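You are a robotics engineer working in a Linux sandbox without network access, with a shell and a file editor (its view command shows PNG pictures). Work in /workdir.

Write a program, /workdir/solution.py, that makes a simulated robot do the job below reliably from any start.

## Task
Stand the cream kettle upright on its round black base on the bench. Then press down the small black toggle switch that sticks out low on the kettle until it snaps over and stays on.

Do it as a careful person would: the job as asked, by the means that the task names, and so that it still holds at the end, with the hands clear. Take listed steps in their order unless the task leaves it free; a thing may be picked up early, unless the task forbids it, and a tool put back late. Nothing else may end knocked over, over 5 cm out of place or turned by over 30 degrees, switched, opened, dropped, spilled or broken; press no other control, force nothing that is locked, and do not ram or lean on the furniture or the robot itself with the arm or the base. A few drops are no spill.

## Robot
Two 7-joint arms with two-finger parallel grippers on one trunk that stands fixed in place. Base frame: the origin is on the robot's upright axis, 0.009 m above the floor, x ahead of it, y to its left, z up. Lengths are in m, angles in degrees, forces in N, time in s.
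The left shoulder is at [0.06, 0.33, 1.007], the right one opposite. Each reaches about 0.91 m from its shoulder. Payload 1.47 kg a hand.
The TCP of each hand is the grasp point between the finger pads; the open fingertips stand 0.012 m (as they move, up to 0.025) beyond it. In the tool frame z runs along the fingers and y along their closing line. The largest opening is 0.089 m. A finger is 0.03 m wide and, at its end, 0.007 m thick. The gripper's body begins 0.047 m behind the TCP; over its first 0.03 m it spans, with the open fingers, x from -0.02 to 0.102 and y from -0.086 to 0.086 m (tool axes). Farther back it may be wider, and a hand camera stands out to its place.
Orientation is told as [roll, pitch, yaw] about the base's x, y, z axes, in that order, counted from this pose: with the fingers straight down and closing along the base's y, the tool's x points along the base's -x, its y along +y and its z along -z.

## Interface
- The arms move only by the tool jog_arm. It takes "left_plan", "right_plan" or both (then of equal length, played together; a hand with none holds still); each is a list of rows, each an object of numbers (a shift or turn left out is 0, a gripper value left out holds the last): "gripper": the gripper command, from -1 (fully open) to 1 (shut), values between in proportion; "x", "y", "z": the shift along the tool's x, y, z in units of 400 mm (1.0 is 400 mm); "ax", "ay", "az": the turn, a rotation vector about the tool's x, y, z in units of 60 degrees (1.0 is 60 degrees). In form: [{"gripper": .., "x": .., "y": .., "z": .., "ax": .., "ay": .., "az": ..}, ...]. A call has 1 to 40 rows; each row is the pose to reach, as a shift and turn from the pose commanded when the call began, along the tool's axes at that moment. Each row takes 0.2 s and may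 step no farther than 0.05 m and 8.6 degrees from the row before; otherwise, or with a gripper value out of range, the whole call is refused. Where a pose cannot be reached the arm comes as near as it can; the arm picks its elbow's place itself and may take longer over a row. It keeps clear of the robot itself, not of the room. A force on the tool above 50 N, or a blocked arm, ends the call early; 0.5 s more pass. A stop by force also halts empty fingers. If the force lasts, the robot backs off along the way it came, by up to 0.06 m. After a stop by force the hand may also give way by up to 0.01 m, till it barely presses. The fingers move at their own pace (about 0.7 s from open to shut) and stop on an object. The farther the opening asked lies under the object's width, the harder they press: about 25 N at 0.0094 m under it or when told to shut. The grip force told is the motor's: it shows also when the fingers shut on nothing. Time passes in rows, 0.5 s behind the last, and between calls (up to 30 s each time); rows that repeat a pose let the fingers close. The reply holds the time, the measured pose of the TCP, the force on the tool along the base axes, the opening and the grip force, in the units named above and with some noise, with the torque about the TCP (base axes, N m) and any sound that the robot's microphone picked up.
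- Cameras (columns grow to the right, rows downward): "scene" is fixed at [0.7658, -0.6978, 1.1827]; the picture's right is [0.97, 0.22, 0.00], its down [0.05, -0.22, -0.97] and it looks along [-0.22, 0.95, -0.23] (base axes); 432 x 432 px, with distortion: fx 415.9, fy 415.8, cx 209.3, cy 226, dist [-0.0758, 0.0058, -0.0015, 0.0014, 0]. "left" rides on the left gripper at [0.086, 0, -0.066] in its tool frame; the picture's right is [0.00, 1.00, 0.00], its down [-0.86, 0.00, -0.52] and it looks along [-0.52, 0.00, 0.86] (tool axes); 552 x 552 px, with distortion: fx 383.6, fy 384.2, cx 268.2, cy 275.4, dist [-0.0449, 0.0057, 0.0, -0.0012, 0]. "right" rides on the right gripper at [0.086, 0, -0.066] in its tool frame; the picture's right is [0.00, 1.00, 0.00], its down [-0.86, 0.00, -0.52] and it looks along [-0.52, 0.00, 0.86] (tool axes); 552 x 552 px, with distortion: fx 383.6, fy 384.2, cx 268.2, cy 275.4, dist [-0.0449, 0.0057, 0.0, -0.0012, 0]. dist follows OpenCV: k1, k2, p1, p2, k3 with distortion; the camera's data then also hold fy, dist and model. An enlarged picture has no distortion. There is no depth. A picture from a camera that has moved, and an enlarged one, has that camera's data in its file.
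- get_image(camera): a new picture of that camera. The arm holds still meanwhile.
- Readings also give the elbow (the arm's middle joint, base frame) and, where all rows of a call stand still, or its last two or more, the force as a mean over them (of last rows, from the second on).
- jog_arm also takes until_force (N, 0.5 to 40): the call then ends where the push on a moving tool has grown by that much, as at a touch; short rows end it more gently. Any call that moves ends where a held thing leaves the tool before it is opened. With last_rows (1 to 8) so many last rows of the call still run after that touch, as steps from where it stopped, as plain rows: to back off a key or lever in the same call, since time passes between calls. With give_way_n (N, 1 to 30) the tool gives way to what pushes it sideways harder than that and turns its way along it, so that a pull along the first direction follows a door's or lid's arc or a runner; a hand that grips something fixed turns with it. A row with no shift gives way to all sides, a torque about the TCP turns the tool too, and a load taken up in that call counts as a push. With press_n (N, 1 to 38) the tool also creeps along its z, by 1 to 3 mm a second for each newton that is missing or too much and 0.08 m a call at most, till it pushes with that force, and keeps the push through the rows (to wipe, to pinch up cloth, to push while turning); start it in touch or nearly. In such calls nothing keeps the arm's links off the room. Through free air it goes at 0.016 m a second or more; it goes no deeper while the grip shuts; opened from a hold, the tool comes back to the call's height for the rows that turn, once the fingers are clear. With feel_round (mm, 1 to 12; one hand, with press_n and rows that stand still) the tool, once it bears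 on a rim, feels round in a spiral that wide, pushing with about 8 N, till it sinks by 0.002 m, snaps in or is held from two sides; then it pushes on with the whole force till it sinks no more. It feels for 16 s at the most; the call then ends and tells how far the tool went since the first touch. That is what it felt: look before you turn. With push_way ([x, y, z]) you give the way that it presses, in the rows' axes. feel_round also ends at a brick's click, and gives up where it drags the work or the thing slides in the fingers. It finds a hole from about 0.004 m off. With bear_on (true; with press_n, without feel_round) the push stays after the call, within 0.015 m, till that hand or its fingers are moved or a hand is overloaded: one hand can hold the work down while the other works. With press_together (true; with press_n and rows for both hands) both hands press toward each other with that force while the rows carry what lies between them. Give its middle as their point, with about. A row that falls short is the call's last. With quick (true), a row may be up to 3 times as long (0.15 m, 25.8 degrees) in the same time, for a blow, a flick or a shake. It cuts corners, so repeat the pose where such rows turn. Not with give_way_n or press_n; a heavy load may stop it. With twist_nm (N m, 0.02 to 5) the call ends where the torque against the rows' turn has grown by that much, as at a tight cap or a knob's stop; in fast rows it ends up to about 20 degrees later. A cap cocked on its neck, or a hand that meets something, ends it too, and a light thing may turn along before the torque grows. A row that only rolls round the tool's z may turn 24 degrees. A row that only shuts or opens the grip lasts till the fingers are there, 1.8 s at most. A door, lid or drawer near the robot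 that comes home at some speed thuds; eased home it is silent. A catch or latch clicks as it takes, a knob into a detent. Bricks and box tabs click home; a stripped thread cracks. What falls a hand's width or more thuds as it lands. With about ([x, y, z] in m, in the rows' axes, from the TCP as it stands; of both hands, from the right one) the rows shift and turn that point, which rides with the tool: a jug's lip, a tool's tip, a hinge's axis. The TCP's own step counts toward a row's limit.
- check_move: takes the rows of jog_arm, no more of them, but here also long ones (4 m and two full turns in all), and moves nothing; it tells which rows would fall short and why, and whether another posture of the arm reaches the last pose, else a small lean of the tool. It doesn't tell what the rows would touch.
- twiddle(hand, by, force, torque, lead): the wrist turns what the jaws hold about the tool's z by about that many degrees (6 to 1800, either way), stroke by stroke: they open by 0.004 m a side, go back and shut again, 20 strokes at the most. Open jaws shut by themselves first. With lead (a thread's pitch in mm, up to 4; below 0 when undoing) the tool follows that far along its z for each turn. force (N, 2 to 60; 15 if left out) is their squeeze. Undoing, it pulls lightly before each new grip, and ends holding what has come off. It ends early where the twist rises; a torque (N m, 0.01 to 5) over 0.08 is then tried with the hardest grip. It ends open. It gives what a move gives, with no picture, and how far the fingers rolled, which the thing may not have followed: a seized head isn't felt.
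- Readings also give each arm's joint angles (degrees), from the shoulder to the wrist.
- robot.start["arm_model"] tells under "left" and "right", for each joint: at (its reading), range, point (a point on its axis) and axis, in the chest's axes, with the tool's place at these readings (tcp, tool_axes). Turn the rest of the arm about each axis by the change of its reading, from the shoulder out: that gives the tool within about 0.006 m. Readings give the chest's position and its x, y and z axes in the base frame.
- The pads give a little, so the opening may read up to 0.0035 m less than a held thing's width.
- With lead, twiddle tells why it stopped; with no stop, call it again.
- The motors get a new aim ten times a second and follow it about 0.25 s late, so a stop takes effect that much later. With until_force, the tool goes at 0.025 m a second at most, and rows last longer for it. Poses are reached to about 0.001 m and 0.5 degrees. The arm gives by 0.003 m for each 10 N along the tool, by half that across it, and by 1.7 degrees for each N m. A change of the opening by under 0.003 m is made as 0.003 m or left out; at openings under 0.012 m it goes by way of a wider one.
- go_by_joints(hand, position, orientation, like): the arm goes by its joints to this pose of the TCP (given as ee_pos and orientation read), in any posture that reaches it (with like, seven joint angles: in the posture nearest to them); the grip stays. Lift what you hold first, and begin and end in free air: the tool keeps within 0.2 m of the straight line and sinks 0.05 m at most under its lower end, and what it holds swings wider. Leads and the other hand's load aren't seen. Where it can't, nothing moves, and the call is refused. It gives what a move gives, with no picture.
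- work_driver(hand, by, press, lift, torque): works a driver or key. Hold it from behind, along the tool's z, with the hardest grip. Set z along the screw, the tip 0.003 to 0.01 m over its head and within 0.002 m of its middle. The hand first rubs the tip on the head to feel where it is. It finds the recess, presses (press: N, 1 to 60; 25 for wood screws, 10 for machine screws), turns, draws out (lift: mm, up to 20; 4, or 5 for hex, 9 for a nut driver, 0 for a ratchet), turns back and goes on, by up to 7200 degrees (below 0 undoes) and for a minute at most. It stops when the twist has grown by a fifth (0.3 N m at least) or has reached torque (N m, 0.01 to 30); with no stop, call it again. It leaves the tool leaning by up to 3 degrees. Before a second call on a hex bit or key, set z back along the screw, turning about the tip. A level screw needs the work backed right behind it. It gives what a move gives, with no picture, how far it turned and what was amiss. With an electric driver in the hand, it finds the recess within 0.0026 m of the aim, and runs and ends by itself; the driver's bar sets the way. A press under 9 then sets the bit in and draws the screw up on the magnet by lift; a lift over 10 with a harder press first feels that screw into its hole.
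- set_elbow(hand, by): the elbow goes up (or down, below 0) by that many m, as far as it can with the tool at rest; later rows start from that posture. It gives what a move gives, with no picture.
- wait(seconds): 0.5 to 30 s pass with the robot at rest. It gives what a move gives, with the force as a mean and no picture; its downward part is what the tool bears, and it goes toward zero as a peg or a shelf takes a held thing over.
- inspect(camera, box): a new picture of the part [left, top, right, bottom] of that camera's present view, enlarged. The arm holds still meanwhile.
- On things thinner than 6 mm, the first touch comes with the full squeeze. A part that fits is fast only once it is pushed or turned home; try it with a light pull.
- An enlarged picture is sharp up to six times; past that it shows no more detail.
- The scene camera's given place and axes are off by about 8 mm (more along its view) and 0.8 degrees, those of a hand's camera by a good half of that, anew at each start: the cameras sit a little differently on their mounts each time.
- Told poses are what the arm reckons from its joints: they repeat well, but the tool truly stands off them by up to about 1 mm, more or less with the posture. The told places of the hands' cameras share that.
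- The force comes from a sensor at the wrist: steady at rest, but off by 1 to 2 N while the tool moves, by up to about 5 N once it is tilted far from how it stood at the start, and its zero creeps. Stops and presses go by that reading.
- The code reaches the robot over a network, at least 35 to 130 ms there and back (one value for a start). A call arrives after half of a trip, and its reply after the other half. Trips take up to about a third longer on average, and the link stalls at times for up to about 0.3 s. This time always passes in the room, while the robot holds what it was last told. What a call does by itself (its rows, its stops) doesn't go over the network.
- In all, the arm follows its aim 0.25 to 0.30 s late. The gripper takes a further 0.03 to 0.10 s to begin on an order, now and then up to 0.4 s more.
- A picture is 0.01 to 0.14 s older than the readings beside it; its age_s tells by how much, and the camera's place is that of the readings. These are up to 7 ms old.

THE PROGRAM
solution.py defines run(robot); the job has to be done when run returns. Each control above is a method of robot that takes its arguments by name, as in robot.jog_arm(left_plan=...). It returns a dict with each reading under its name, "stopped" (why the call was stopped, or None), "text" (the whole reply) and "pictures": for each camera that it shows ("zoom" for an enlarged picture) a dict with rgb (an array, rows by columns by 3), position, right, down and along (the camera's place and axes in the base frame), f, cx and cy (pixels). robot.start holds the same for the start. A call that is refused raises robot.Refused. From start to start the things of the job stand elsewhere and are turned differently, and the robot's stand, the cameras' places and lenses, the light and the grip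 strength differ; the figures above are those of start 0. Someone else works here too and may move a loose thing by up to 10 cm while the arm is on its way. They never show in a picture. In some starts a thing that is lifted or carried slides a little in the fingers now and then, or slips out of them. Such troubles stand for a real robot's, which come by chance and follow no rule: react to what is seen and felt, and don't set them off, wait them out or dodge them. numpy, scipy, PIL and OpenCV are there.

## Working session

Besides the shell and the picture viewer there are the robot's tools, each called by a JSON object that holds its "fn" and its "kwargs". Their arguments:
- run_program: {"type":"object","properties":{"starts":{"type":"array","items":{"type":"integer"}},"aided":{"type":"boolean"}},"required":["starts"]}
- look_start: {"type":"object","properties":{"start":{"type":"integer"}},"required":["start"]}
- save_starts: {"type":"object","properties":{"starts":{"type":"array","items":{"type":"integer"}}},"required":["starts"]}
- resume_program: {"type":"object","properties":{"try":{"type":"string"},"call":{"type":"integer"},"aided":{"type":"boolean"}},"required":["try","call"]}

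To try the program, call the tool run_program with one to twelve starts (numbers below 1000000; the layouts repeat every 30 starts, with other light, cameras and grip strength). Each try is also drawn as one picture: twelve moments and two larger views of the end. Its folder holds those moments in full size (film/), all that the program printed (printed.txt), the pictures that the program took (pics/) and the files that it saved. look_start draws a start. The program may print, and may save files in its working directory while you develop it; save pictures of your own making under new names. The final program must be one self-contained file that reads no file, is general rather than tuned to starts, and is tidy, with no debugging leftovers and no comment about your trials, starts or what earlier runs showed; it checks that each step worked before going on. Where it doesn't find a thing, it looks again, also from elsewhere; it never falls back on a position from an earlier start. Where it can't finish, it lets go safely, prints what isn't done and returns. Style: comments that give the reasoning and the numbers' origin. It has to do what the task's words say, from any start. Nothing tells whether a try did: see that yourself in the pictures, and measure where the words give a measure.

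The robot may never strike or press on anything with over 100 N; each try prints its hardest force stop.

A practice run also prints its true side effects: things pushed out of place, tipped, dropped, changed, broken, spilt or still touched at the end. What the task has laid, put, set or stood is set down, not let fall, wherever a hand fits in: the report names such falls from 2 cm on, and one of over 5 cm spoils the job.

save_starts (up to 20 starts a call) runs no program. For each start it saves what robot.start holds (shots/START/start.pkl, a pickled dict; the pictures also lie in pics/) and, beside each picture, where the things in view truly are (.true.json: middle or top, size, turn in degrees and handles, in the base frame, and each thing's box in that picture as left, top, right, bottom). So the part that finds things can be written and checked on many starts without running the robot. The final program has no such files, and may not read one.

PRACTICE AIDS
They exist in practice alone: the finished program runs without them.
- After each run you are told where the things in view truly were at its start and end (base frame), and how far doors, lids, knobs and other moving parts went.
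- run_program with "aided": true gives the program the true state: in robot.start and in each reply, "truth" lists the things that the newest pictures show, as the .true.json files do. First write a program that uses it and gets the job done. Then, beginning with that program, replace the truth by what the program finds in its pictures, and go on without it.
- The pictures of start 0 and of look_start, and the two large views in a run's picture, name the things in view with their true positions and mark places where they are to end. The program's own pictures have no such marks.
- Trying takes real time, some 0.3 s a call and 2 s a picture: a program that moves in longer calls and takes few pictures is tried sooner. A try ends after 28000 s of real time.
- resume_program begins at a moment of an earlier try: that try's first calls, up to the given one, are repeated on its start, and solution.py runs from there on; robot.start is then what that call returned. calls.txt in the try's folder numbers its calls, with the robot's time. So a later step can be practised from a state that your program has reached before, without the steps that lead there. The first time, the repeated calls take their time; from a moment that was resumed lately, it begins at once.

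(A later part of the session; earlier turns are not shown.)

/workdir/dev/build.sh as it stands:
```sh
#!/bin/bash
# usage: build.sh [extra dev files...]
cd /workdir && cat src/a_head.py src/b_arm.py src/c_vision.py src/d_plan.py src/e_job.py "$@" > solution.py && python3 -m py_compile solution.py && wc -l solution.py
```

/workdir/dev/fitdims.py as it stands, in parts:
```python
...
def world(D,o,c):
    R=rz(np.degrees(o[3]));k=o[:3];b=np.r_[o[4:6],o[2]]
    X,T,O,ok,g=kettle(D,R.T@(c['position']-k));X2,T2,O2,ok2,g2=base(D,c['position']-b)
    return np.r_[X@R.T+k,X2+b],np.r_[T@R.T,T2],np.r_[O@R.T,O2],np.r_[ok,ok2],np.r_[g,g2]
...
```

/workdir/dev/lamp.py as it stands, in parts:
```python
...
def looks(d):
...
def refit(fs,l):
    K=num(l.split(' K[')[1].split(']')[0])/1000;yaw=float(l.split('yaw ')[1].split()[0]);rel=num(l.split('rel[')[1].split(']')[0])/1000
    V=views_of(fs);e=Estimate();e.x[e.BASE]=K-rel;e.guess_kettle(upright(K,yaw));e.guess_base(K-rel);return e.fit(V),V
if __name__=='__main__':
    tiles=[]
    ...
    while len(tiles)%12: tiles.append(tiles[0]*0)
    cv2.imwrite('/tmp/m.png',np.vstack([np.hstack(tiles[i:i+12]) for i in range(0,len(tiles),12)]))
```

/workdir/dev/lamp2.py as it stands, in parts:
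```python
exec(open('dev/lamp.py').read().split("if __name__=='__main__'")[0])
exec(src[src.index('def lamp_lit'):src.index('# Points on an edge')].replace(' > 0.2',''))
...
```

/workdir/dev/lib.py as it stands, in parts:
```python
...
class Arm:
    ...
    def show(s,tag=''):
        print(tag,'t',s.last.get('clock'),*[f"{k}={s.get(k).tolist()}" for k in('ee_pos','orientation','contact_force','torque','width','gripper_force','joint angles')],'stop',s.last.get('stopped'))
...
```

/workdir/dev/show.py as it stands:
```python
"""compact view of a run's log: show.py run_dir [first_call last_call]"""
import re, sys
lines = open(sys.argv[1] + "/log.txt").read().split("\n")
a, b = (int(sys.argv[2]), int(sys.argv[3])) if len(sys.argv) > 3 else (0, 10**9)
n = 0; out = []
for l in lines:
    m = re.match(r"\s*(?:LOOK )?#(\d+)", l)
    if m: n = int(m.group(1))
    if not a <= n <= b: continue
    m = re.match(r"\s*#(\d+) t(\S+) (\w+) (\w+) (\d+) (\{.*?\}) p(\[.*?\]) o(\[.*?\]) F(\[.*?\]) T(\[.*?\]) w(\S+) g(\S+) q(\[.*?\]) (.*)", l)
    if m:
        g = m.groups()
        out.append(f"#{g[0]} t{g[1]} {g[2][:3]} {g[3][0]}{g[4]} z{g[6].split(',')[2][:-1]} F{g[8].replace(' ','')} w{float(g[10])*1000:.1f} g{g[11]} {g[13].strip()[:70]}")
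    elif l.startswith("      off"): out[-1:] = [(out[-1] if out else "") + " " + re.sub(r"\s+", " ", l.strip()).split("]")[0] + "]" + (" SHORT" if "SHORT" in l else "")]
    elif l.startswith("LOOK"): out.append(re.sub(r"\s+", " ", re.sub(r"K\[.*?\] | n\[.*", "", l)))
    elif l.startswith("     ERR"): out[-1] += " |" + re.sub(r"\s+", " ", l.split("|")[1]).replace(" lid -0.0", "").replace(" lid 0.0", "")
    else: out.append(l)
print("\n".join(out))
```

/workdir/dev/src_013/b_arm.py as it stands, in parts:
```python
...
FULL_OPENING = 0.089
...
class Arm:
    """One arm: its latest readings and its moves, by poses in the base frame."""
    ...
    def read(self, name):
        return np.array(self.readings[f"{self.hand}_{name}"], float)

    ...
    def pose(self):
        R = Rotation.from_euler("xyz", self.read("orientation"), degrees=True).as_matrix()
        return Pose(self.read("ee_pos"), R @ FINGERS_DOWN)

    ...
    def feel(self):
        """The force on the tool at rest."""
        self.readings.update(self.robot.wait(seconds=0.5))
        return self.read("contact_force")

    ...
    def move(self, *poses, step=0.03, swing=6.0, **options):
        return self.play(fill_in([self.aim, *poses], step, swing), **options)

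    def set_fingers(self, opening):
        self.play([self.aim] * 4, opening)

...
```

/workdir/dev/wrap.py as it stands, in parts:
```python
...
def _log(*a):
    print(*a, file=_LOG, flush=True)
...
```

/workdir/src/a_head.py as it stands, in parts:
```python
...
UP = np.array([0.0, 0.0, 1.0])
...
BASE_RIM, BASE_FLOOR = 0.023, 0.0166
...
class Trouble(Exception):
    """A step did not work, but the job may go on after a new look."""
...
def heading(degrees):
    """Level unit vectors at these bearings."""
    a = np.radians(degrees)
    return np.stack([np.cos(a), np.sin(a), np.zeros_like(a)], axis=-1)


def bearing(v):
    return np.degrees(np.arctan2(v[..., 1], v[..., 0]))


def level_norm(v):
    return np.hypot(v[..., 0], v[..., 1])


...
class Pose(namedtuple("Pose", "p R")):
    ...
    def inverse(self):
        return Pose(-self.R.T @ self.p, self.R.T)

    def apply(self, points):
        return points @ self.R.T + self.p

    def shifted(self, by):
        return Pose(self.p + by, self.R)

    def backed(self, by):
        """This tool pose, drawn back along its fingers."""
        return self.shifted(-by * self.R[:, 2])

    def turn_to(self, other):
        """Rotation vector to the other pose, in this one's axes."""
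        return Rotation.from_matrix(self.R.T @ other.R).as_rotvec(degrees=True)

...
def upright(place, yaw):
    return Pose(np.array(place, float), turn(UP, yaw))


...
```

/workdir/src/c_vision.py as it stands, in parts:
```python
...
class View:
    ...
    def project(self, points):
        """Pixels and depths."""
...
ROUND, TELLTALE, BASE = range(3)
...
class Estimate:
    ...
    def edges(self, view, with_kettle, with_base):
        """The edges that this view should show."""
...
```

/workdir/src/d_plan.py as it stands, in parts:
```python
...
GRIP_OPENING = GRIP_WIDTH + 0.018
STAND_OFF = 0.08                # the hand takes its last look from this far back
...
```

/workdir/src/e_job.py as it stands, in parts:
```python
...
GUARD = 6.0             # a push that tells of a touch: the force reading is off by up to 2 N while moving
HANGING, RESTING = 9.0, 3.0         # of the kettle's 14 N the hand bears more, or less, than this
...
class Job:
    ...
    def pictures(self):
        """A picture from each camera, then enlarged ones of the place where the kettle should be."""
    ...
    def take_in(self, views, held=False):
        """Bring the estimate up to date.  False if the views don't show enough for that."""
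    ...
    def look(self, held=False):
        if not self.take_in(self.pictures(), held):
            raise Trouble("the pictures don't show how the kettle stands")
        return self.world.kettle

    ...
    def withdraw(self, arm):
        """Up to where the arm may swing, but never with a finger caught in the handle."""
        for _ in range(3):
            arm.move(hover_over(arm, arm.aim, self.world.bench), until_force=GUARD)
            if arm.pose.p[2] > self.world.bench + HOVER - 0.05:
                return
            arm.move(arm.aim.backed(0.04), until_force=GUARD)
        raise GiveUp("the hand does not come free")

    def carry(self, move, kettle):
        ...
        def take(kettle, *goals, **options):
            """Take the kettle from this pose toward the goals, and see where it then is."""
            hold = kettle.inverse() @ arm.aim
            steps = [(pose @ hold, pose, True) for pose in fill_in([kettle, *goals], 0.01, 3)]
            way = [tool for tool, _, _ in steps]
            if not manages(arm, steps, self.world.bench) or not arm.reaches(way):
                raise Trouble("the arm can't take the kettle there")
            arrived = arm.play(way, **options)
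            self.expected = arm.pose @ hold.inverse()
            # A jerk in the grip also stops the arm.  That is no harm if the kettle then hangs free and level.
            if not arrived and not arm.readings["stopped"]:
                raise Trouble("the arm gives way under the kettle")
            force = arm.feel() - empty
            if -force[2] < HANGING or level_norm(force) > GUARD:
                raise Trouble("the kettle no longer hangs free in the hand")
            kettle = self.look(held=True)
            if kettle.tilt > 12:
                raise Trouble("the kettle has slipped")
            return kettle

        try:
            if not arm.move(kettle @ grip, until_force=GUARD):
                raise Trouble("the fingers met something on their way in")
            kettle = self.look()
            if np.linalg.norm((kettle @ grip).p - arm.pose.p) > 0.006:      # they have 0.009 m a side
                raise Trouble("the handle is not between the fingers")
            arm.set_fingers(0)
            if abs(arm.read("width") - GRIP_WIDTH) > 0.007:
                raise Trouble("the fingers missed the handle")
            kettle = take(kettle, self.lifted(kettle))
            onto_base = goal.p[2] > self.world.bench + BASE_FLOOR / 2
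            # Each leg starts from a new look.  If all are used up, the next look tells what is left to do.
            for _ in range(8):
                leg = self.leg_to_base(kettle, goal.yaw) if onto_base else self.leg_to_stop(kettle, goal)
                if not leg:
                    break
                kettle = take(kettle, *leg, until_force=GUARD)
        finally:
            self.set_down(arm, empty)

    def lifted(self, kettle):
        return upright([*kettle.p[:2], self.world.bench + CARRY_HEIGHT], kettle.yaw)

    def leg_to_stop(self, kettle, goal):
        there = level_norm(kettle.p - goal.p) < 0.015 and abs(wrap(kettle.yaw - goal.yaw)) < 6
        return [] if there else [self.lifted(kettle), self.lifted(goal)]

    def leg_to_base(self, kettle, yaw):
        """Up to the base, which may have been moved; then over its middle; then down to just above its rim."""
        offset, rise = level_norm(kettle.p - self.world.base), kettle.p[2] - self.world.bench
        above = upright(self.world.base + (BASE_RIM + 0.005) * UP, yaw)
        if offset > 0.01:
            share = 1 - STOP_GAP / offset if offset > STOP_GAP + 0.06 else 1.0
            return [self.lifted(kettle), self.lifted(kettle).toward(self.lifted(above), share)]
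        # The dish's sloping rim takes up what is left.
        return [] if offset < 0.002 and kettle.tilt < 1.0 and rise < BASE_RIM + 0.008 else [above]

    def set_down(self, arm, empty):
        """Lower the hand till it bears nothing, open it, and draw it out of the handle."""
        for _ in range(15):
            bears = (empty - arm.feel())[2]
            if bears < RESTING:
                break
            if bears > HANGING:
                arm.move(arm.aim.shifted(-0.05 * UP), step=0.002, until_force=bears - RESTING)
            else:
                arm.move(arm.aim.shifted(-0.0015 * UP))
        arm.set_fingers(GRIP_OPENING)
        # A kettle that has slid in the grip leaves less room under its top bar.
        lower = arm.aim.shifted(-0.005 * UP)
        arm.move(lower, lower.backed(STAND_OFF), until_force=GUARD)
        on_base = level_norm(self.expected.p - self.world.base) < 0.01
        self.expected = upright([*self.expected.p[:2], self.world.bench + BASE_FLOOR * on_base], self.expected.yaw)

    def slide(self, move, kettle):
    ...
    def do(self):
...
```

```bash
cd /workdir && python3 dev/sum.py 'runs/016*' | cut -c1-250; for s in 1 2 5 7; do grep "jog_arm.*click" runs/016_start$s/log.txt | awk '{printf "%s ", $2}'; grep "^LOOK" runs/016_start$s/log.txt | sed -n 7,8p | sed -E 's/.*(tilt.*rel\[[^]]*\]).*(sup \[[^]]*\]).*/\1 \2/' | tr '\n' ' '; echo; done; python3 dev/show.py runs/016_start3 38 139 | sed -E 's/ sup \[[^]]*\]//; s/ 0.[0-9]s ok//; s/ sw [0-9.-]+//g; s/ seated False//; s/\(left hand\).* off/off/' | grep -v " go_ \|^ROOM\| wai " | cut -c1-150
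```

```text
016_start1  true rel[-0.2 0.5 15.6] tilt 0 sw 14.0 lid -0.0 
   carry l d10 plan 0.69: 0.67 0.79 0.90 
   carry l d10 plan 0.54: 0.53 0.75 1.00 1.00 
   press l d45 plan 1.00: 1.00 [#147 click 5.4] [#172 click 0.0]
016_start2  true rel[ 1.3 0.1 15.6] tilt 0 sw 14.0 lid -0.0 
   carry l d22 plan 1.00: 0.96 1.00 1.00 (#59 off 6) 
   carry l d10 plan 0.82: 0.84 0.93 1.00 1.00 
   press l d45 plan 1.00: 1.00 [#144 click 5.9] [#167 click 0.7]
016_start3  true rel[ 19.3 120.7 15.3] tilt 13 sw 0.0 lid -0.0 
   carry l d22 plan 0.78: 0.79 0.92 1.00 (#55 off 7) (#56 stop F[0.2, 0.0, 0.0] w0.0595 g0.0) (#57 stop F[0.5, 0.0, -0.6] w0.0595 g0.0) 
   carry l d10 plan 0.56: -1.00 !TROUBLE the arm came into a posture that does not suit the move 
   carry l d22 plan 0.97: 1.00 1.00 (#132 off 6) (#133 stop F[0.5, 3.1, -1.7] w0.0604 g0.7) (#134 stop F[-0.1, -0.9, 0.0] w0.06 g0.1) (#136 stop F[0.0, -0.4, -2.1] w0.06 g0.1) (#137 stop F[0.5, -0.5, -5.7] w0.0595 g0.1) (#138 stop F[-1.0, -0.6, -2.2]
016_start5  true rel[-1. 0.4 15.6] tilt 0 sw 14.0 lid -0.0 
   carry l d22 plan 0.67: 0.66 0.70 0.71 (#41 stop F[-0.5, -0.8, -13.5] w0.052 g6.7) 
   carry r d10 plan 0.73: 0.67 0.66 0.61 0.91 
   press l d45 plan 1.00: 1.00 [#147 click 7.0] [#172 click 0.1]
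016_start7  true rel[-0.2 0.1 15.6] tilt 0 sw 14.0 lid -0.0 
   carry r d10 plan 0.85: 0.69 0.70 0.75 
   carry r d10 plan 0.84: 0.76 0.72 0.79 0.81 0.78 
   press r d45 plan 1.00: 1.00 [#152 click 6.7] [#177 click 0.0]
t195.8 tilt 0.2 rel[  9.5 102.1  37.9] sup [0.82, 0.94, 0.92] tilt 15.4 rel[  7.5 103.3  20.1] sup [0.81, 0.77, 0.93] 
t190.9 tilt 0.5 rel[ 1.5 40.9 39.3] sup [0.81, 0.89, 0.89] tilt 4.8 rel[ 0.  48.4 22.5] sup [0.83, 0.95, 0.92] 
t201.3 tilt 4.2 rel[-67.8 240.5  34.1] sup [0.94, 0.83, 0.94] tilt 0.1 rel[-57.8 227.9   0.2] sup [0.83, 0.92, 0.93] 
t174.6 tilt 0.8 rel[-15.9  71.4  40. ] sup [0.72, 0.92, 0.89] tilt 0.1 rel[-14.   69.7  23.1] sup [0.78, 0.94, 0.91] 
LOOK #39 5v yaw -126.5 tilt 2.7 rel[140.8 338. 43.4] | true rel[142.8 338.9 43.2] tilt 3
EXPERIMENT offset 0.135
#41 t60.8 jog l25 z 1.0183 F[0.2,0.1,-13.7] w41.5 g26.0  off [-0. 0.7 0.2]
LOOK #47 5v yaw -130.6 tilt 0.1 rel[ 53. 124.8 36.2] | true rel[ 53.5 125.1 35.6] tilt 0
#49 t67.0 jog l25 z 1.0042 F[0.3,-1.4,-6.5] w41.3 g25.5 stopped in row 13 off [ 0.1 -0.6 36.1] SHORT
#51 t69.0 jog l1 z 1.0041 F[0.7,-1.7,-4.2] w41.3 g26.1  off [ 0.9 -0.4 1.4]
#53 t70.9 jog l1 z 1.0039 F[0.3,-2.9,-0.3] w41.3 g26.0  off [ 0.1 -0.3 2.7]
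#55 t74.3 jog l4 z 1.0061 F[2.3,2.8,-0.4] w60.4 g1.6  off [3. 3.6 4.9]
#56 t78.3 jog l4 z 1.0219 F[0.2,0.0,0.0] w59.5 g0.0 stopped in row 4 off [ 8.6 -5.7 -4.5] SHORT
#57 t79.6 jog l7 z 1.0252 F[0.5,0.0,-0.6] w59.5 g0.0 stopped in row 1 off [ 43. -23.8 -180.5] SHORT
#58 t82.7 jog l2 z 1.0359 F[0.3,-0.1,-0.1] w59.5 g0.0  off [-1.7 -1.4 -4.5]
#59 t90.3 jog l6 z 1.2007 F[0.3,-0.1,-0.2] w59.5 g0.1  off [-2.3 -1. -5. ]
LOOK #67 6v yaw -135.8 tilt 12.5 rel[ 19. 120. 15.9] | true rel[ 19.2 120.9 15.3] tilt 13
PLAN carry left goal [634. -40. 872.] yaw -150 course 90 dip 10 room 0.56 q[ -41.  -60.   41.  148.  124.   67. -110.]
#69 t104.7 jog l4 z 1.1957 F[-0.4,0.3,-0.3] w59.5 g0.1  off [-0.4 0. -0.2]
LOOK #76 6v yaw -135.8 tilt 12.6 rel[ 19.2 119.9 15.9] | true rel[ 19.2 120.6 15.3] tilt 13
TROUBLE the arm came into a posture that does not suit the move
LOOK #84 6v yaw -135.8 tilt 12.6 rel[ 19.1 120. 15.8] | true rel[ 19.1 120.7 15.2] tilt 13
PLAN carry left goal [634. -40. 872.] yaw -150 course 90 dip 22 room 0.97 q[ -44.  -57.   39.  141.  106.   70. -102.]
#86 t125.0 jog l4 z 1.1948 F[-0.1,0.1,-0.1] w59.5 g0.1  off [ 0. -0.3 0. ]
LOOK #93 6v yaw -135.8 tilt 12.7 rel[ 19.1 120.1 15.7] | true rel[ 19.1 120.5 15.2] tilt 13
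#94 t139.5 jog l6 z 1.0364 F[0.3,-0.2,-0.2] w59.5 g0.1  off [-0.7 -0.3 -0.1]
LOOK #99 5v yaw -135.8 tilt 12.7 rel[ 19.1 120.1 15.6] | true rel[ 19.2 120.5 15.3] tilt 13
#101 t145.3 jog l3 z 1.0153 F[0.4,-0.2,-0.1] w59.5 g0.0  off [-1.1 0.3 -0.9]
LOOK #106 5v yaw -135.7 tilt 12.6 rel[ 19.1 120.1 15.8] | true rel[ 19.3 120.7 15.3] tilt 13
#107 t147.9 jog l4 z 1.0125 F[0.4,0.2,-6.0] w37.6 g27.3  off [-0.9 -0.2 -3.7]
#109 t149.7 jog l5 z 1.0134 F[0.3,-0.3,-7.7] w37.9 g26.7  off [-0.9 0.1 -5.3]
#112 t152.7 jog l1 z 1.0122 F[0.4,-0.2,-7.6] w37.9 g27.0  off [-1.6 -0.2 -5. ]
#114 t154.7 jog l1 z 1.0105 F[0.1,0.2,-7.9] w37.9 g27.2  off [-1. -0.2 -5.2]
#116 t156.7 jog l1 z 1.009 F[0.0,0.4,-7.8] w37.9 g26.8  off [-1.4 -0.7 -5.2]
#118 t158.6 jog l1 z 1.0078 F[0.5,0.0,-8.1] w37.9 g26.5  off [-0.8 0.2 -4.9]
#120 t160.6 jog l1 z 1.0065 F[0.3,0.2,-7.6] w37.9 g26.9  off [-1.1 -0.2 -4.7]
#122 t162.5 jog l1 z 1.0052 F[0.1,0.2,-7.8] w37.9 g26.6  off [-1.3 -0.5 -4.5]
#124 t164.5 jog l1 z 1.0036 F[0.3,0.1,-8.0] w37.9 g26.9  off [-0.7 -0.6 -4.6]
#126 t166.4 jog l1 z 1.0029 F[0.5,-0.2,-6.6] w37.9 g27.0  off [-1.1 -0.9 -3.8]
#128 t168.4 jog l1 z 1.0028 F[0.0,-0.6,-4.2] w37.9 g27.3  off [-0.4 -1. -2.4]
#130 t170.3 jog l1 z 1.0026 F[-0.5,-1.3,-1.6] w37.9 g27.1  off [-0.8 -1.1 -1.1]
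#132 t173.1 jog l4 z 1.0068 F[1.8,2.9,0.1] w60.7 g2.1  off [2.8 4.6 3.1]
#133 t174.2 jog l4 z 1.0081 F[0.5,3.1,-1.7] w60.4 g0.7 stopped in row 2 off [ 57.5 -44.1 -20.5] SHORT
#134 t175.6 jog l7 z 1.014 F[-0.1,-0.9,0.0] w60.0 g0.1 stopped in row 1 off [ 39.1 -27.7 -191.5] SHORT
#135 t177.8 jog l2 z 1.027 F[0.2,0.7,-1.4] w60.0 g0.1  off [-0.4 0.3 -1.5]
#136 t179.0 jog l7 z 1.0295 F[0.0,-0.4,-2.1] w60.0 g0.1 stopped in row 1 off [ 42.2 -25.9 -176. ] SHORT
#137 t180.5 jog l2 z 1.0321 F[0.5,-0.5,-5.7] w59.5 g0.1 stopped in row 2 off [ 17.4 -18.1 -12. ] SHORT
#138 t181.6 jog l7 z 1.0335 F[-1.0,-0.6,-2.2] w60.0 g0.0 stopped in row 1 off [ 43. -26.6 -172. ] SHORT
#139 t183.9 jog l2 z 1.0477 F[0.5,-0.3,-0.2] w60.4 g0.1  off [-0. 0.4 -0.5]
```

```bash
cd /workdir && python3 - <<'EOF'
def sub(f,a,b):
    s=open(f).read();assert s.count(a)==1,(f,a,s.count(a));open(f,'w').write(s.replace(a,b))
j='src/e_job.py'
sub(j,'''            # A jerk in the grip also stops the arm.  That is no harm if the kettle then hangs free and level.
            if not arrived and not arm.readings["stopped"]:
                raise Trouble("the arm gives way under the kettle")
            force = arm.feel() - empty
            if -force[2] < HANGING or level_norm(force) > GUARD:
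                raise Trouble("the kettle no longer hangs free in the hand")
            kettle = self.look(held=True)
            if kettle.tilt > 12:
                raise Trouble("the kettle has slipped")
            return kettle
''','''            # A jerk in the grip also stops the arm.  That is no harm if the hand still holds the kettle well.
            if not arrived and not arm.readings["stopped"]:
                raise Trouble("the arm gives way under the kettle")
            force = arm.feel() - empty
            if -force[2] < RESTING or level_norm(force) > GUARD:
                raise Trouble("the kettle has slipped out or is caught")
            kettle = self.look(held=True)
            proper = kettle @ grip
            if np.linalg.norm(proper.p - arm.pose.p) > 0.015 or np.linalg.norm(proper.turn_to(arm.pose)) > 22:
                raise Trouble("the kettle has slid in the grip")
            return kettle, -force[2] > HANGING
''')
sub(j,'''"""Take the kettle from this pose toward the goals, and see where it then is."""''','''"""Take the kettle from this pose toward the goals.  Tells where it then is, and if it hangs free."""''')
sub(j,'''            kettle = take(kettle, self.lifted(kettle))
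            onto_base = goal.p[2] > self.world.bench + BASE_FLOOR / 2
            # Each leg starts from a new look.  If all are used up, the next look tells what is left to do.
            for _ in range(8):
                leg = self.leg_to_base(kettle, goal.yaw) if onto_base else self.leg_to_stop(kettle, goal)
                if not leg:
                    break
                kettle = take(kettle, *leg, until_force=GUARD)
        finally:
            self.set_down(arm, empty)
''','''            next_leg = self.leg_to_base if goal.p[2] > self.world.bench + BASE_FLOOR / 2 else self.leg_to_stop
            free = False
            # Each leg starts from a new look.  If all are used up, the next look tells what is left to do.
            for _ in range(12):
                if not free:
                    kettle, free = take(kettle, self.lifted(kettle))
                elif leg := next_leg(kettle, goal):
                    kettle, free = take(kettle, *leg, until_force=GUARD)
                else:
                    break
        finally:
            self.set_down(arm, empty)
            self.let_go(arm, grip)
''')
sub(j,'def leg_to_base(self, kettle, yaw):','def leg_to_base(self, kettle, goal):')
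sub(j,'(BASE_RIM + 0.005) * UP, yaw)','(BASE_RIM + 0.005) * UP, goal.yaw)')
sub(j,'''        """Lower the hand till it bears nothing, open it, and draw it out of the handle."""''','''        """Lower the hand till it bears nothing."""''')
sub(j,'''        arm.set_fingers(GRIP_OPENING)
        # A kettle that has slid in the grip leaves less room under its top bar.
        lower = arm.aim.shifted(-0.005 * UP)
        arm.move(lower, lower.backed(STAND_OFF), until_force=GUARD)
        on_base = level_norm(self.expected.p - self.world.base) < 0.01
        self.expected = upright([*self.expected.p[:2], self.world.bench + BASE_FLOOR * on_base], self.expected.yaw)
''','''        self.expected = self.expected.shifted(arm.pose.p - start)

    def let_go(self, arm, grip):
        """Open, and draw the finger out of the handle as that now stands, since it may have slid in the grip."""
        arm.set_fingers(GRIP_OPENING)
        for _ in range(3):
            inside = self.world.kettle @ grip if self.take_in(self.pictures(), held=True) else arm.aim
            if np.linalg.norm(inside.p - arm.aim.p) > 0.05:     # the hand is no longer at the handle
                inside = arm.aim
            inside = inside.backed(max(0.0, -inside.inverse().apply(arm.aim.p)[2]))     # never deeper in
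            if arm.move(inside, inside.backed(STAND_OFF), until_force=GUARD):
                return
''')
sub(j,'''        for _ in range(15):
            bears''','''        start = arm.pose.p
        for _ in range(40):
            bears''')
sub(j,'''        for _ in range(3):
            arm.move(hover_over''','''        for _ in range(5):
            arm.move(hover_over''')
EOF
sed -n '/def set_down/,/def slide/p' src/e_job.py
```

```text
    def set_down(self, arm, empty):
        """Lower the hand till it bears nothing."""
        start = arm.pose.p
        for _ in range(40):
            bears = (empty - arm.feel())[2]
            if bears < RESTING:
                break
            if bears > HANGING:
                arm.move(arm.aim.shifted(-0.05 * UP), step=0.002, until_force=bears - RESTING)
            else:
                arm.move(arm.aim.shifted(-0.0015 * UP))
        self.expected = self.expected.shifted(arm.pose.p - start)

    def let_go(self, arm, grip):
        """Open, and draw the finger out of the handle as that now stands, since it may have slid in the grip."""
        arm.set_fingers(GRIP_OPENING)
        for _ in range(3):
            inside = self.world.kettle @ grip if self.take_in(self.pictures(), held=True) else arm.aim
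            if np.linalg.norm(inside.p - arm.aim.p) > 0.05:     # the hand is no longer at the handle
                inside = arm.aim
            inside = inside.backed(max(0.0, -inside.inverse().apply(arm.aim.p)[2]))     # never deeper in
            if arm.move(inside, inside.backed(STAND_OFF), until_force=GUARD):
                return

    def slide(self, move, kettle):
```

```bash
cd /workdir && sed -i 's/arm.pose.p) > 0.015 or np.linalg.norm(proper.turn_to(arm.pose)) > 22/arm.pose.p) > 0.03 or np.linalg.norm(proper.turn_to(arm.pose)) > 28/' src/e_job.py && cat > dev/e21.py <<'EOF'

_plan = Arm.plan; _Z = {"done": False}
def _plan2(self, way, opening=None):
    p = _plan(self, way, opening)
    import sys
    y0 = round(self.robot.T["kettle base_goal"]["top"][1], 2)
    kind = {-0.17: (0.4, 3, 0.056), -0.12: (0.3, 99, 0.07), -0.29: (0.6, 4, 0.07), -0.13: (0.75, 99, 0.056), -0.35: (0.5, 5, 0.062)}.get(y0)
    if kind and not _Z["done"] and sys._getframe(1).f_code.co_name == "play" and len(way) > 15 and self.read("contact_force")[2] < -9:
        _Z["done"] = True; rows = p[self.hand + "_plan"]; a = int(kind[0] * len(rows)); _log("EXPERIMENT slip", kind)
        for i, r in enumerate(rows): r["gripper"] = 1 - 2 * kind[2] / FULL_OPENING if a <= i < a + kind[1] else 1
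    return p
Arm.plan = _plan2
_leg = Job.leg_to_base; _sd = Job.set_down; _S = {"first": True}
def _leg2(self, kettle, goal):
    if not _S["first"] or round(self.robot.T["kettle base_goal"]["top"][1], 2) != -0.04: return _leg(self, kettle, goal)
    if "goal" not in _S:
        _S["goal"] = upright(self.world.base + 0.135 * heading(bearing(kettle.p - self.world.base)), goal.yaw)
        return [self.lifted(kettle), self.lifted(_S["goal"])]
    return []
def _sd2(self, arm, empty):
    _sd(self, arm, empty)
    if "goal" in _S: _S["first"] = False
Job.leg_to_base = _leg2; Job.set_down = _sd2
EOF
dev/build.sh dev/wrap.py dev/e21.py
```

```text
1494 solution.py
```

{"fn": "run_program", "kwargs": {"starts": [1,2,3,5,7,8], "aided": true}}

```text
start 1: the program ran to its end; ended at 154 s after 127 calls; force stops 0; side effects: none; picture: runs/017_start1/film.png
truly, at the start (base frame, m): kettle middle [0.742, 0.073, 0.948], turned -171.0 degrees; kettle base top [0.753, -0.17, 0.867], turned -103.0 degrees; kettle switch middle [0.703, 0.164, 0.872], turned to -0.0 degrees (shut 0.0, open 14.0); kettle lid middle [0.77, 0.077, 1.049], turned to -0.0 degrees (shut 0.0, open 82.0)
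truly, at the end (base frame, m): kettle middle [0.72, -0.173, 0.964], turned -170.0 degrees; kettle switch middle [0.681, -0.083, 0.879], turned to 14.0 degrees (shut 0.0, open 14.0); kettle lid middle [0.748, -0.169, 1.065], turned to -0.0 degrees (shut 0.0, open 82.0); kettle base middle [0.753, -0.17, 0.862], turned 77.0 degrees
truly, parts that move: kettle switch turns from 0 (shut) to 14 (open) degrees: -0 at the start, -0 to 14 on the way, 14 at the end; kettle lid turns from 0 (shut) to 82 (open) degrees: -0 at the start, -0 to -0 on the way, -0 at the end; tea bench right drawer slides from 0 (shut) to 370 (open) mm: 33.5 at the start, 33.5 to 33.5 on the way, 33.5 at the end
Done: the kettle stands on its base and its switch is on.

start 2: the program ran to its end; ended at 212 s after 171 calls; force stops 0; side effects: none; picture: runs/017_start2/film.png
truly, at the start (base frame, m): kettle middle [0.692, 0.178, 0.948], turned -114.0 degrees; kettle base top [0.714, -0.121, 0.867], turned 98.0 degrees; kettle switch middle [0.594, 0.195, 0.872], turned to -0.0 degrees (shut 0.0, open 14.0); kettle lid middle [0.704, 0.203, 1.049], turned to -0.0 degrees (shut 0.0, open 82.0); kettle base middle [0.714, -0.121, 0.861], turned -82.0 degrees
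truly, at the end (base frame, m): kettle middle [0.694, -0.149, 0.964], turned -130.0 degrees; kettle switch middle [0.606, -0.106, 0.879], turned to 14.0 degrees (shut 0.0, open 14.0); kettle lid middle [0.712, -0.128, 1.065], turned to -0.0 degrees (shut 0.0, open 82.0); kettle base middle [0.713, -0.126, 0.861], turned -82.0 degrees
truly, parts that move: kettle switch turns from 0 (shut) to 14 (open) degrees: -0 at the start, -0 to 14 on the way, 14 at the end; kettle lid turns from 0 (shut) to 82 (open) degrees: -0 at the start, -0 to -0 on the way, -0 at the end; tea bench right drawer slides from 0 (shut) to 370 (open) mm: 50.6 at the start, 50.6 to 50.6 on the way, 50.6 at the end
Looking again: the pictures don't show how the kettle stands.
Done: the kettle stands on its base and its switch is on.

start 3: the program ran to its end; ended at 224 s after 181 calls; force stops 0; side effects: none; picture: runs/017_start3/film.png
truly, at the start (base frame, m): kettle middle [0.755, 0.273, 0.951], turned -127.0 degrees; kettle base top [0.635, -0.037, 0.87], turned 166.0 degrees; kettle switch middle [0.664, 0.312, 0.875], turned to -0.0 degrees (shut 0.0, open 14.0)
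truly, at the end (base frame, m): kettle middle [0.615, -0.06, 0.967], turned -130.0 degrees; kettle switch middle [0.527, -0.016, 0.882], turned to 14.0 degrees (shut 0.0, open 14.0); kettle lid middle [0.633, -0.039, 1.068], turned to -0.0 degrees (shut 0.0, open 82.0); kettle base middle [0.635, -0.037, 0.865], turned -14.0 degrees
truly, parts that move: kettle switch turns from 0 (shut) to 14 (open) degrees: -0 at the start, -0 to 14 on the way, 14 at the end; kettle lid turns from 0 (shut) to 82 (open) degrees: -0 at the start, -0 to -0 on the way, -0 at the end; tea bench right drawer slides from 0 (shut) to 370 (open) mm: 0 at the start, 0 to 0 on the way, 0 at the end
Done: the kettle stands on its base and its switch is on.

start 5: the program ran to its end; ended at 210 s after 193 calls; force stops 0; side effects: none; picture: runs/017_start5/film.png
truly, at the start (base frame, m): kettle middle [0.674, 0.135, 0.946], turned -156.0 degrees; kettle base top [0.776, -0.133, 0.865], turned 97.0 degrees; kettle switch middle [0.613, 0.213, 0.87], turned to -0.0 degrees (shut 0.0, open 14.0); kettle lid middle [0.7, 0.146, 1.047], turned to -0.0 degrees (shut 0.0, open 82.0); lid middle [0.656, 0.387, 0.907], turned -85.0 degrees
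truly, at the end (base frame, m): kettle middle [0.751, -0.153, 0.962], turned -140.0 degrees; kettle switch middle [0.671, -0.095, 0.877], turned to 14.0 degrees (shut 0.0, open 14.0); kettle lid middle [0.772, -0.135, 1.063], turned to -0.0 degrees (shut 0.0, open 82.0); kettle base middle [0.775, -0.133, 0.86], turned -83.0 degrees
truly, parts that move: kettle switch turns from 0 (shut) to 14 (open) degrees: -0 at the start, -0 to 14 on the way, 14 at the end; kettle lid turns from 0 (shut) to 82 (open) degrees: -0 at the start, -0 to -0 on the way, -0 at the end; tea bench right drawer slides from 0 (shut) to 370 (open) mm: 43.2 at the start, 43.2 to 43.2 on the way, 43.2 at the end; microwave power dial turns from 0 (shut) to 180 (open) degrees: 180 at the start, 180 to 180 on the way, 180 at the end
Looking again: the kettle has slipped out or is caught.
Done: the kettle stands on its base and its switch is on.

start 7: the program ran to its end; ended at 225 s after 223 calls; force stops 0; side effects: none; picture: runs/017_start7/film.png
truly, at the start (base frame, m): kettle middle [0.642, -0.018, 0.943], turned -165.0 degrees; kettle base top [0.729, -0.295, 0.862], turned -92.0 degrees; kettle switch middle [0.594, 0.069, 0.867], turned to -0.0 degrees (shut 0.0, open 14.0); kettle lid middle [0.669, -0.011, 1.044], turned to -0.0 degrees (shut 0.0, open 82.0)
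truly, at the end (base frame, m): kettle middle [0.709, -0.32, 0.959], turned -131.0 degrees; kettle switch middle [0.621, -0.276, 0.874], turned to 14.0 degrees (shut 0.0, open 14.0); kettle lid middle [0.727, -0.3, 1.06], turned to -0.0 degrees (shut 0.0, open 82.0); kettle base middle [0.729, -0.296, 0.856], turned 88.0 degrees
truly, parts that move: kettle switch turns from 0 (shut) to 14 (open) degrees: -0 at the start, -0 to 14 on the way, 14 at the end; kettle lid turns from 0 (shut) to 82 (open) degrees: -0 at the start, -0 to -0 on the way, -0 at the end; tea bench right drawer slides from 0 (shut) to 370 (open) mm: 0 at the start, 0 to 0 on the way, 0 at the end
Looking again: the kettle has slid in the grip.
Done: the kettle stands on its base and its switch is on.

start 8: the program ran to its end; ended at 578 s after 540 calls; force stops 0; side effects: none; picture: runs/017_start8/film.png
truly, at the start (base frame, m): kettle middle [0.7, -0.027, 0.945], turned 88.0 degrees; kettle base top [0.782, -0.354, 0.864], turned -96.0 degrees; kettle switch middle [0.797, -0.007, 0.87], turned to -0.0 degrees (shut 0.0, open 14.0); kettle lid middle [0.698, -0.055, 1.046], turned to -0.0 degrees (shut 0.0, open 82.0)
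truly, at the end (base frame, m): kettle middle [0.901, -0.383, 0.964], turned -179.0 degrees; kettle base top [0.779, -0.358, 0.864], turned -93.0 degrees; kettle switch middle [0.861, -0.285, 0.898], turned to 0.0 degrees (shut 0.0, open 14.0); kettle base middle [0.779, -0.358, 0.859], turned 87.0 degrees; kettle lid middle [0.948, -0.387, 1.057], turned to -0.0 degrees (shut 0.0, open 82.0)
truly, parts that move: kettle switch turns from 0 (shut) to 14 (open) degrees: -0 at the start, -0 to -0 on the way, 0 at the end; kettle lid turns from 0 (shut) to 82 (open) degrees: -0 at the start, -0 to -0 on the way, -0 at the end; tea bench right drawer slides from 0 (shut) to 370 (open) mm: 69.3 at the start, 69.3 to 69.3 on the way, 69.3 at the end
Looking again: the kettle has slipped out or is caught.
Looking again: the pictures don't show how the kettle stands.
Looking again: the arm can't take the kettle there.
Looking again: the arm can't take the kettle there.
Looking again: the arm can't take the kettle there.
Not done: the kettle is not on its base and the switch is not on, because no arm reaches the kettle's handle.
```

```bash
cd /workdir && cat > dev/brief.sh <<'EOF'
python3 dev/show.py $1 $2 $3 | sed -E 's/ 0.[0-9]s ok//; s/ sw [0-9.-]+//g; s/ seated False//; s/\((left|right) hand\).* off/off/; s/ off \[.*//; s/ t[0-9.]+ jog//; s/ z [0-9.]+//; s/ room.*//' | grep -v " go_ \|^ROOM\| wai \|w59\.\|w60\." | cut -c1-140
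EOF
chmod +x dev/brief.sh; dev/brief.sh runs/017_start8 30 260 | sed -E '/FAILED/! s/ sup \[[^]]*\] \| true.*//' | head -75
```

```text
LOOK #30 5v yaw 87.4 tilt 0.0 rel[-82. 294.5 0.1]
#31 r4 F[1.1,2.6,0.0] w41.6 g27.5 
#33 r4 F[0.6,-0.1,-13.9] w41.6 g26.9 
LOOK #39 5v yaw 86.8 tilt 2.5 rel[-84. 288.5 40.2]
#41 r9 F[0.8,-0.1,-14.0] w41.3 g26.9 
LOOK #47 5v yaw 97.0 tilt 0.1 rel[-64.4 218.9 37.4]
EXPERIMENT slip (0.5, 5, 0.062)
LOOK #55 5v yaw 110.5 tilt 2.7 rel[-34.2 122.7 26.2]
LOOK #63 5v yaw 109.7 tilt 4.8 rel[-39.2 135.9 28.6]
#65 r2 F[0.9,-1.0,-10.5] w61.7 g0.1 
LOOK #71 5v yaw 108.9 tilt 4.4 rel[-42. 145.2 28.6]
#73 r18 F[-0.3,0.8,-6.5] w61.1 g0.1 stopped in row 4
#76 r4 F[-1.3,2.7,0.4] w61.7 g0.1 
LOOK #81 5v yaw 95.7 tilt 0.1 rel[-36.7 171.9 0.1]
#82 r4 F[0.7,0.0,-0.2] w58.7 g0.0 
#83 r6 F[0.6,0.0,-0.3] w58.7 g0.1 
TROUBLE the kettle has slipped out or is caught
LOOK #91 6v yaw 97.8 tilt 0.1 rel[-37.4 166.9 -0.1]
PLAN carry right goal [ 779. -353.  869.] yaw 140 course -90 dip 10
#93 r4 F[0.2,0.2,-0.1] w58.7 g0.0 
LOOK #100 6v yaw 97.8 tilt 0.1 rel[-37.6 167.4 0.1]
#101 r8 F[0.9,-0.4,-0.1] w58.7 g0.1 
LOOK #106 5v 1.2s ok yaw 97.8 tilt 0.1 rel[-37.2 167.4 -0.3]
#108 r3 F[0.7,0.0,-0.1] w58.7 g0.1 
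LOOK #113 5v 1.2s ok yaw 97.8 tilt 0.0 rel[-37.5 168.1 0. ]
#114 r4 F[0.1,2.4,-0.1] w41.6 g27.3 
#116 r4 F[0.7,-0.3,-13.9] w41.6 g26.6 
LOOK #122 5v 1.2s FAILED yaw 97.8 tilt 0.0 rel[-37.5 168.1 0. ] sup [0.87, 0.95, 0.0] | true rel[-38.6 165.8 39.6] tilt 2
#124 r25 F[0.7,1.7,-7.7] w41.6 g27.0 stopped in row 25
#126 r1 F[0.6,1.5,-7.7] w41.6 g26.2 
#128 r1 F[0.4,2.4,-3.4] w41.6 g26.9 
#130 r1 F[0.1,2.4,-2.3] w41.6 g26.9 
LOOK #137 5v yaw 95.8 tilt 0.0 rel[-278.1 596.7 -0.3]
TROUBLE the pictures don't show how the kettle stands
LOOK #147 6v yaw 95.7 tilt 0.1 rel[-38. 167.3 0.2]
PLAN carry right goal [ 779. -354.  868.] yaw 140 course -90 dip 22
LOOK #156 6v yaw 95.7 tilt 0.0 rel[-38.3 168. 0.3]
LOOK #162 5v 1.1s ok yaw 95.7 tilt 0.0 rel[-38.2 168.6 -0. ]
LOOK #169 5v 1.0s ok yaw 95.8 tilt 0.0 rel[-11.9 6.4 0.6]
#170 r4 F[1.0,2.3,-0.1] w41.3 g27.5 
#172 r4 F[0.9,-0.4,-13.8] w41.3 g26.9 
LOOK #178 5v yaw 95.2 tilt 3.2 rel[-379.6 593.2 42.2]
#180 r25 F[0.7,0.4,-8.7] w40.9 g26.6 stopped in row 25
#182 r25 F[0.6,0.1,-10.4] w40.9 g25.9 stopped in row 4
#184 r25 F[0.7,0.2,-7.9] w40.9 g25.9 stopped in row 5
#186 r25 F[0.8,0.6,-9.0] w40.9 g26.1 stopped in row 5
#188 r25 F[0.5,0.2,-8.8] w40.9 g25.9 stopped in row 5
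#190 r25 F[1.0,0.3,-8.7] w40.3 g25.7 stopped in row 5
#192 r25 F[0.8,1.1,-8.3] w40.3 g24.8 stopped in row 5
#194 r25 F[0.4,0.7,-8.0] w40.3 g25.0 stopped in row 5
#196 r25 F[1.3,0.1,-7.7] w40.3 g24.2 stopped in row 5
#198 r25 F[0.7,0.8,-8.8] w40.3 g25.4 stopped in row 5
#200 r25 F[0.3,0.6,-8.3] w39.9 g24.9 stopped in row 5
#202 r25 F[0.5,0.0,-9.5] w39.9 g24.4 stopped in row 4
#204 r25 F[1.1,0.6,-9.1] w39.9 g24.2 stopped in row 5
#206 r25 F[0.5,0.4,-8.8] w39.9 g24.2 stopped in row 5
#208 r25 F[0.5,0.3,-7.9] w39.9 g24.1 stopped in row 5
#210 r25 F[0.7,0.3,-8.5] w39.9 g23.6 stopped in row 4
#212 r25 F[0.4,1.2,-8.8] w39.9 g24.4 stopped in row 4
#214 r25 F[0.5,0.6,-8.3] w39.9 g23.7 stopped in row 5
#216 r25 F[0.5,0.3,-8.5] w39.9 g24.2 stopped in row 5
#218 r25 F[0.4,0.6,-7.9] w39.9 g23.6 stopped in row 5
#220 r25 F[0.5,-0.3,-9.0] w39.9 g23.2 stopped in row 5
#222 r25 F[0.6,0.3,-9.5] w39.9 g23.0 stopped in row 5
#224 r25 F[0.6,-0.1,-8.3] w39.9 g23.3 stopped in row 5
#226 r25 F[0.4,0.5,-8.1] w39.9 g23.4 stopped in row 5
#228 r25 F[0.9,-0.2,-7.6] w39.6 g23.0 stopped in row 5
#230 r25 F[0.1,-0.9,-8.7] w39.6 g22.9 stopped in row 5
#232 r25 F[0.6,0.3,-7.8] w39.6 g23.1 stopped in row 4
#234 r25 F[0.4,0.4,-8.6] w39.6 g22.9 stopped in row 5
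#236 r25 F[0.7,0.3,-8.2] w39.6 g22.6 stopped in row 5
#238 r25 F[1.0,-0.1,-8.6] w39.6 g22.9 stopped in row 5
#240 r25 F[0.5,0.0,-8.3] w39.6 g22.8 stopped in row 5
#242 r25 F[0.6,0.2,-8.1] w39.6 g22.6 stopped in row 5
#244 r25 F[0.6,0.2,-7.7] w39.6 g22.5 stopped in row 5
```

```bash
cd /workdir && cat > dev/ov.py <<'EOF'
exec(open('dev/lamp.py').read().split("if __name__=='__main__'")[0])
A=looks(sys.argv[1]);T=[]
for n in sys.argv[2:]:
    fs,(l,_)=[a for a in A if a[1][0].startswith(f'LOOK #{n} ')][0];print(l[l.index('sup'):])
    e,V=refit(fs,l)
    for v in V[:3]:
        im=cv2.imread(v.file);E=e.edges(v,True,True)
        for p,k in zip(v.project(E.points)[0],E.part): cv2.circle(im,tuple(p.astype(int).tolist()),2 if k==BASE else 1,(0,0,255) if k==BASE else (0,255,0),-1)
        T.append(cv2.resize(im,(400,400),interpolation=cv2.INTER_AREA))
cv2.imwrite('/tmp/m.png',np.vstack([np.hstack(T[i:i+3]) for i in range(0,len(T),3)]))
EOF
OMP_NUM_THREADS=1 python3 dev/ov.py runs/017_start8 169 178; grep -h "^LOOK" runs/01[3-7]*/log.txt | grep -v FAILED | sed -E 's/.*sup \[.*, ([0-9.]+)\] n\[.* ([0-9]+)\]/\1 \2/' | awk '$1>0.6{print $2}' | sort -n | awk '{a[NR]=$1} END{print NR, a[1],a[2],a[3],a[5],a[10],a[20],a[40],a[80]}'
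```

```text
sup [0.8, 0.94, 0.61] n[170 216 133]
sup [0.87, 0.94, 0.67] n[301 248  62]
814 30 42 55 65 105 126 148 178
```

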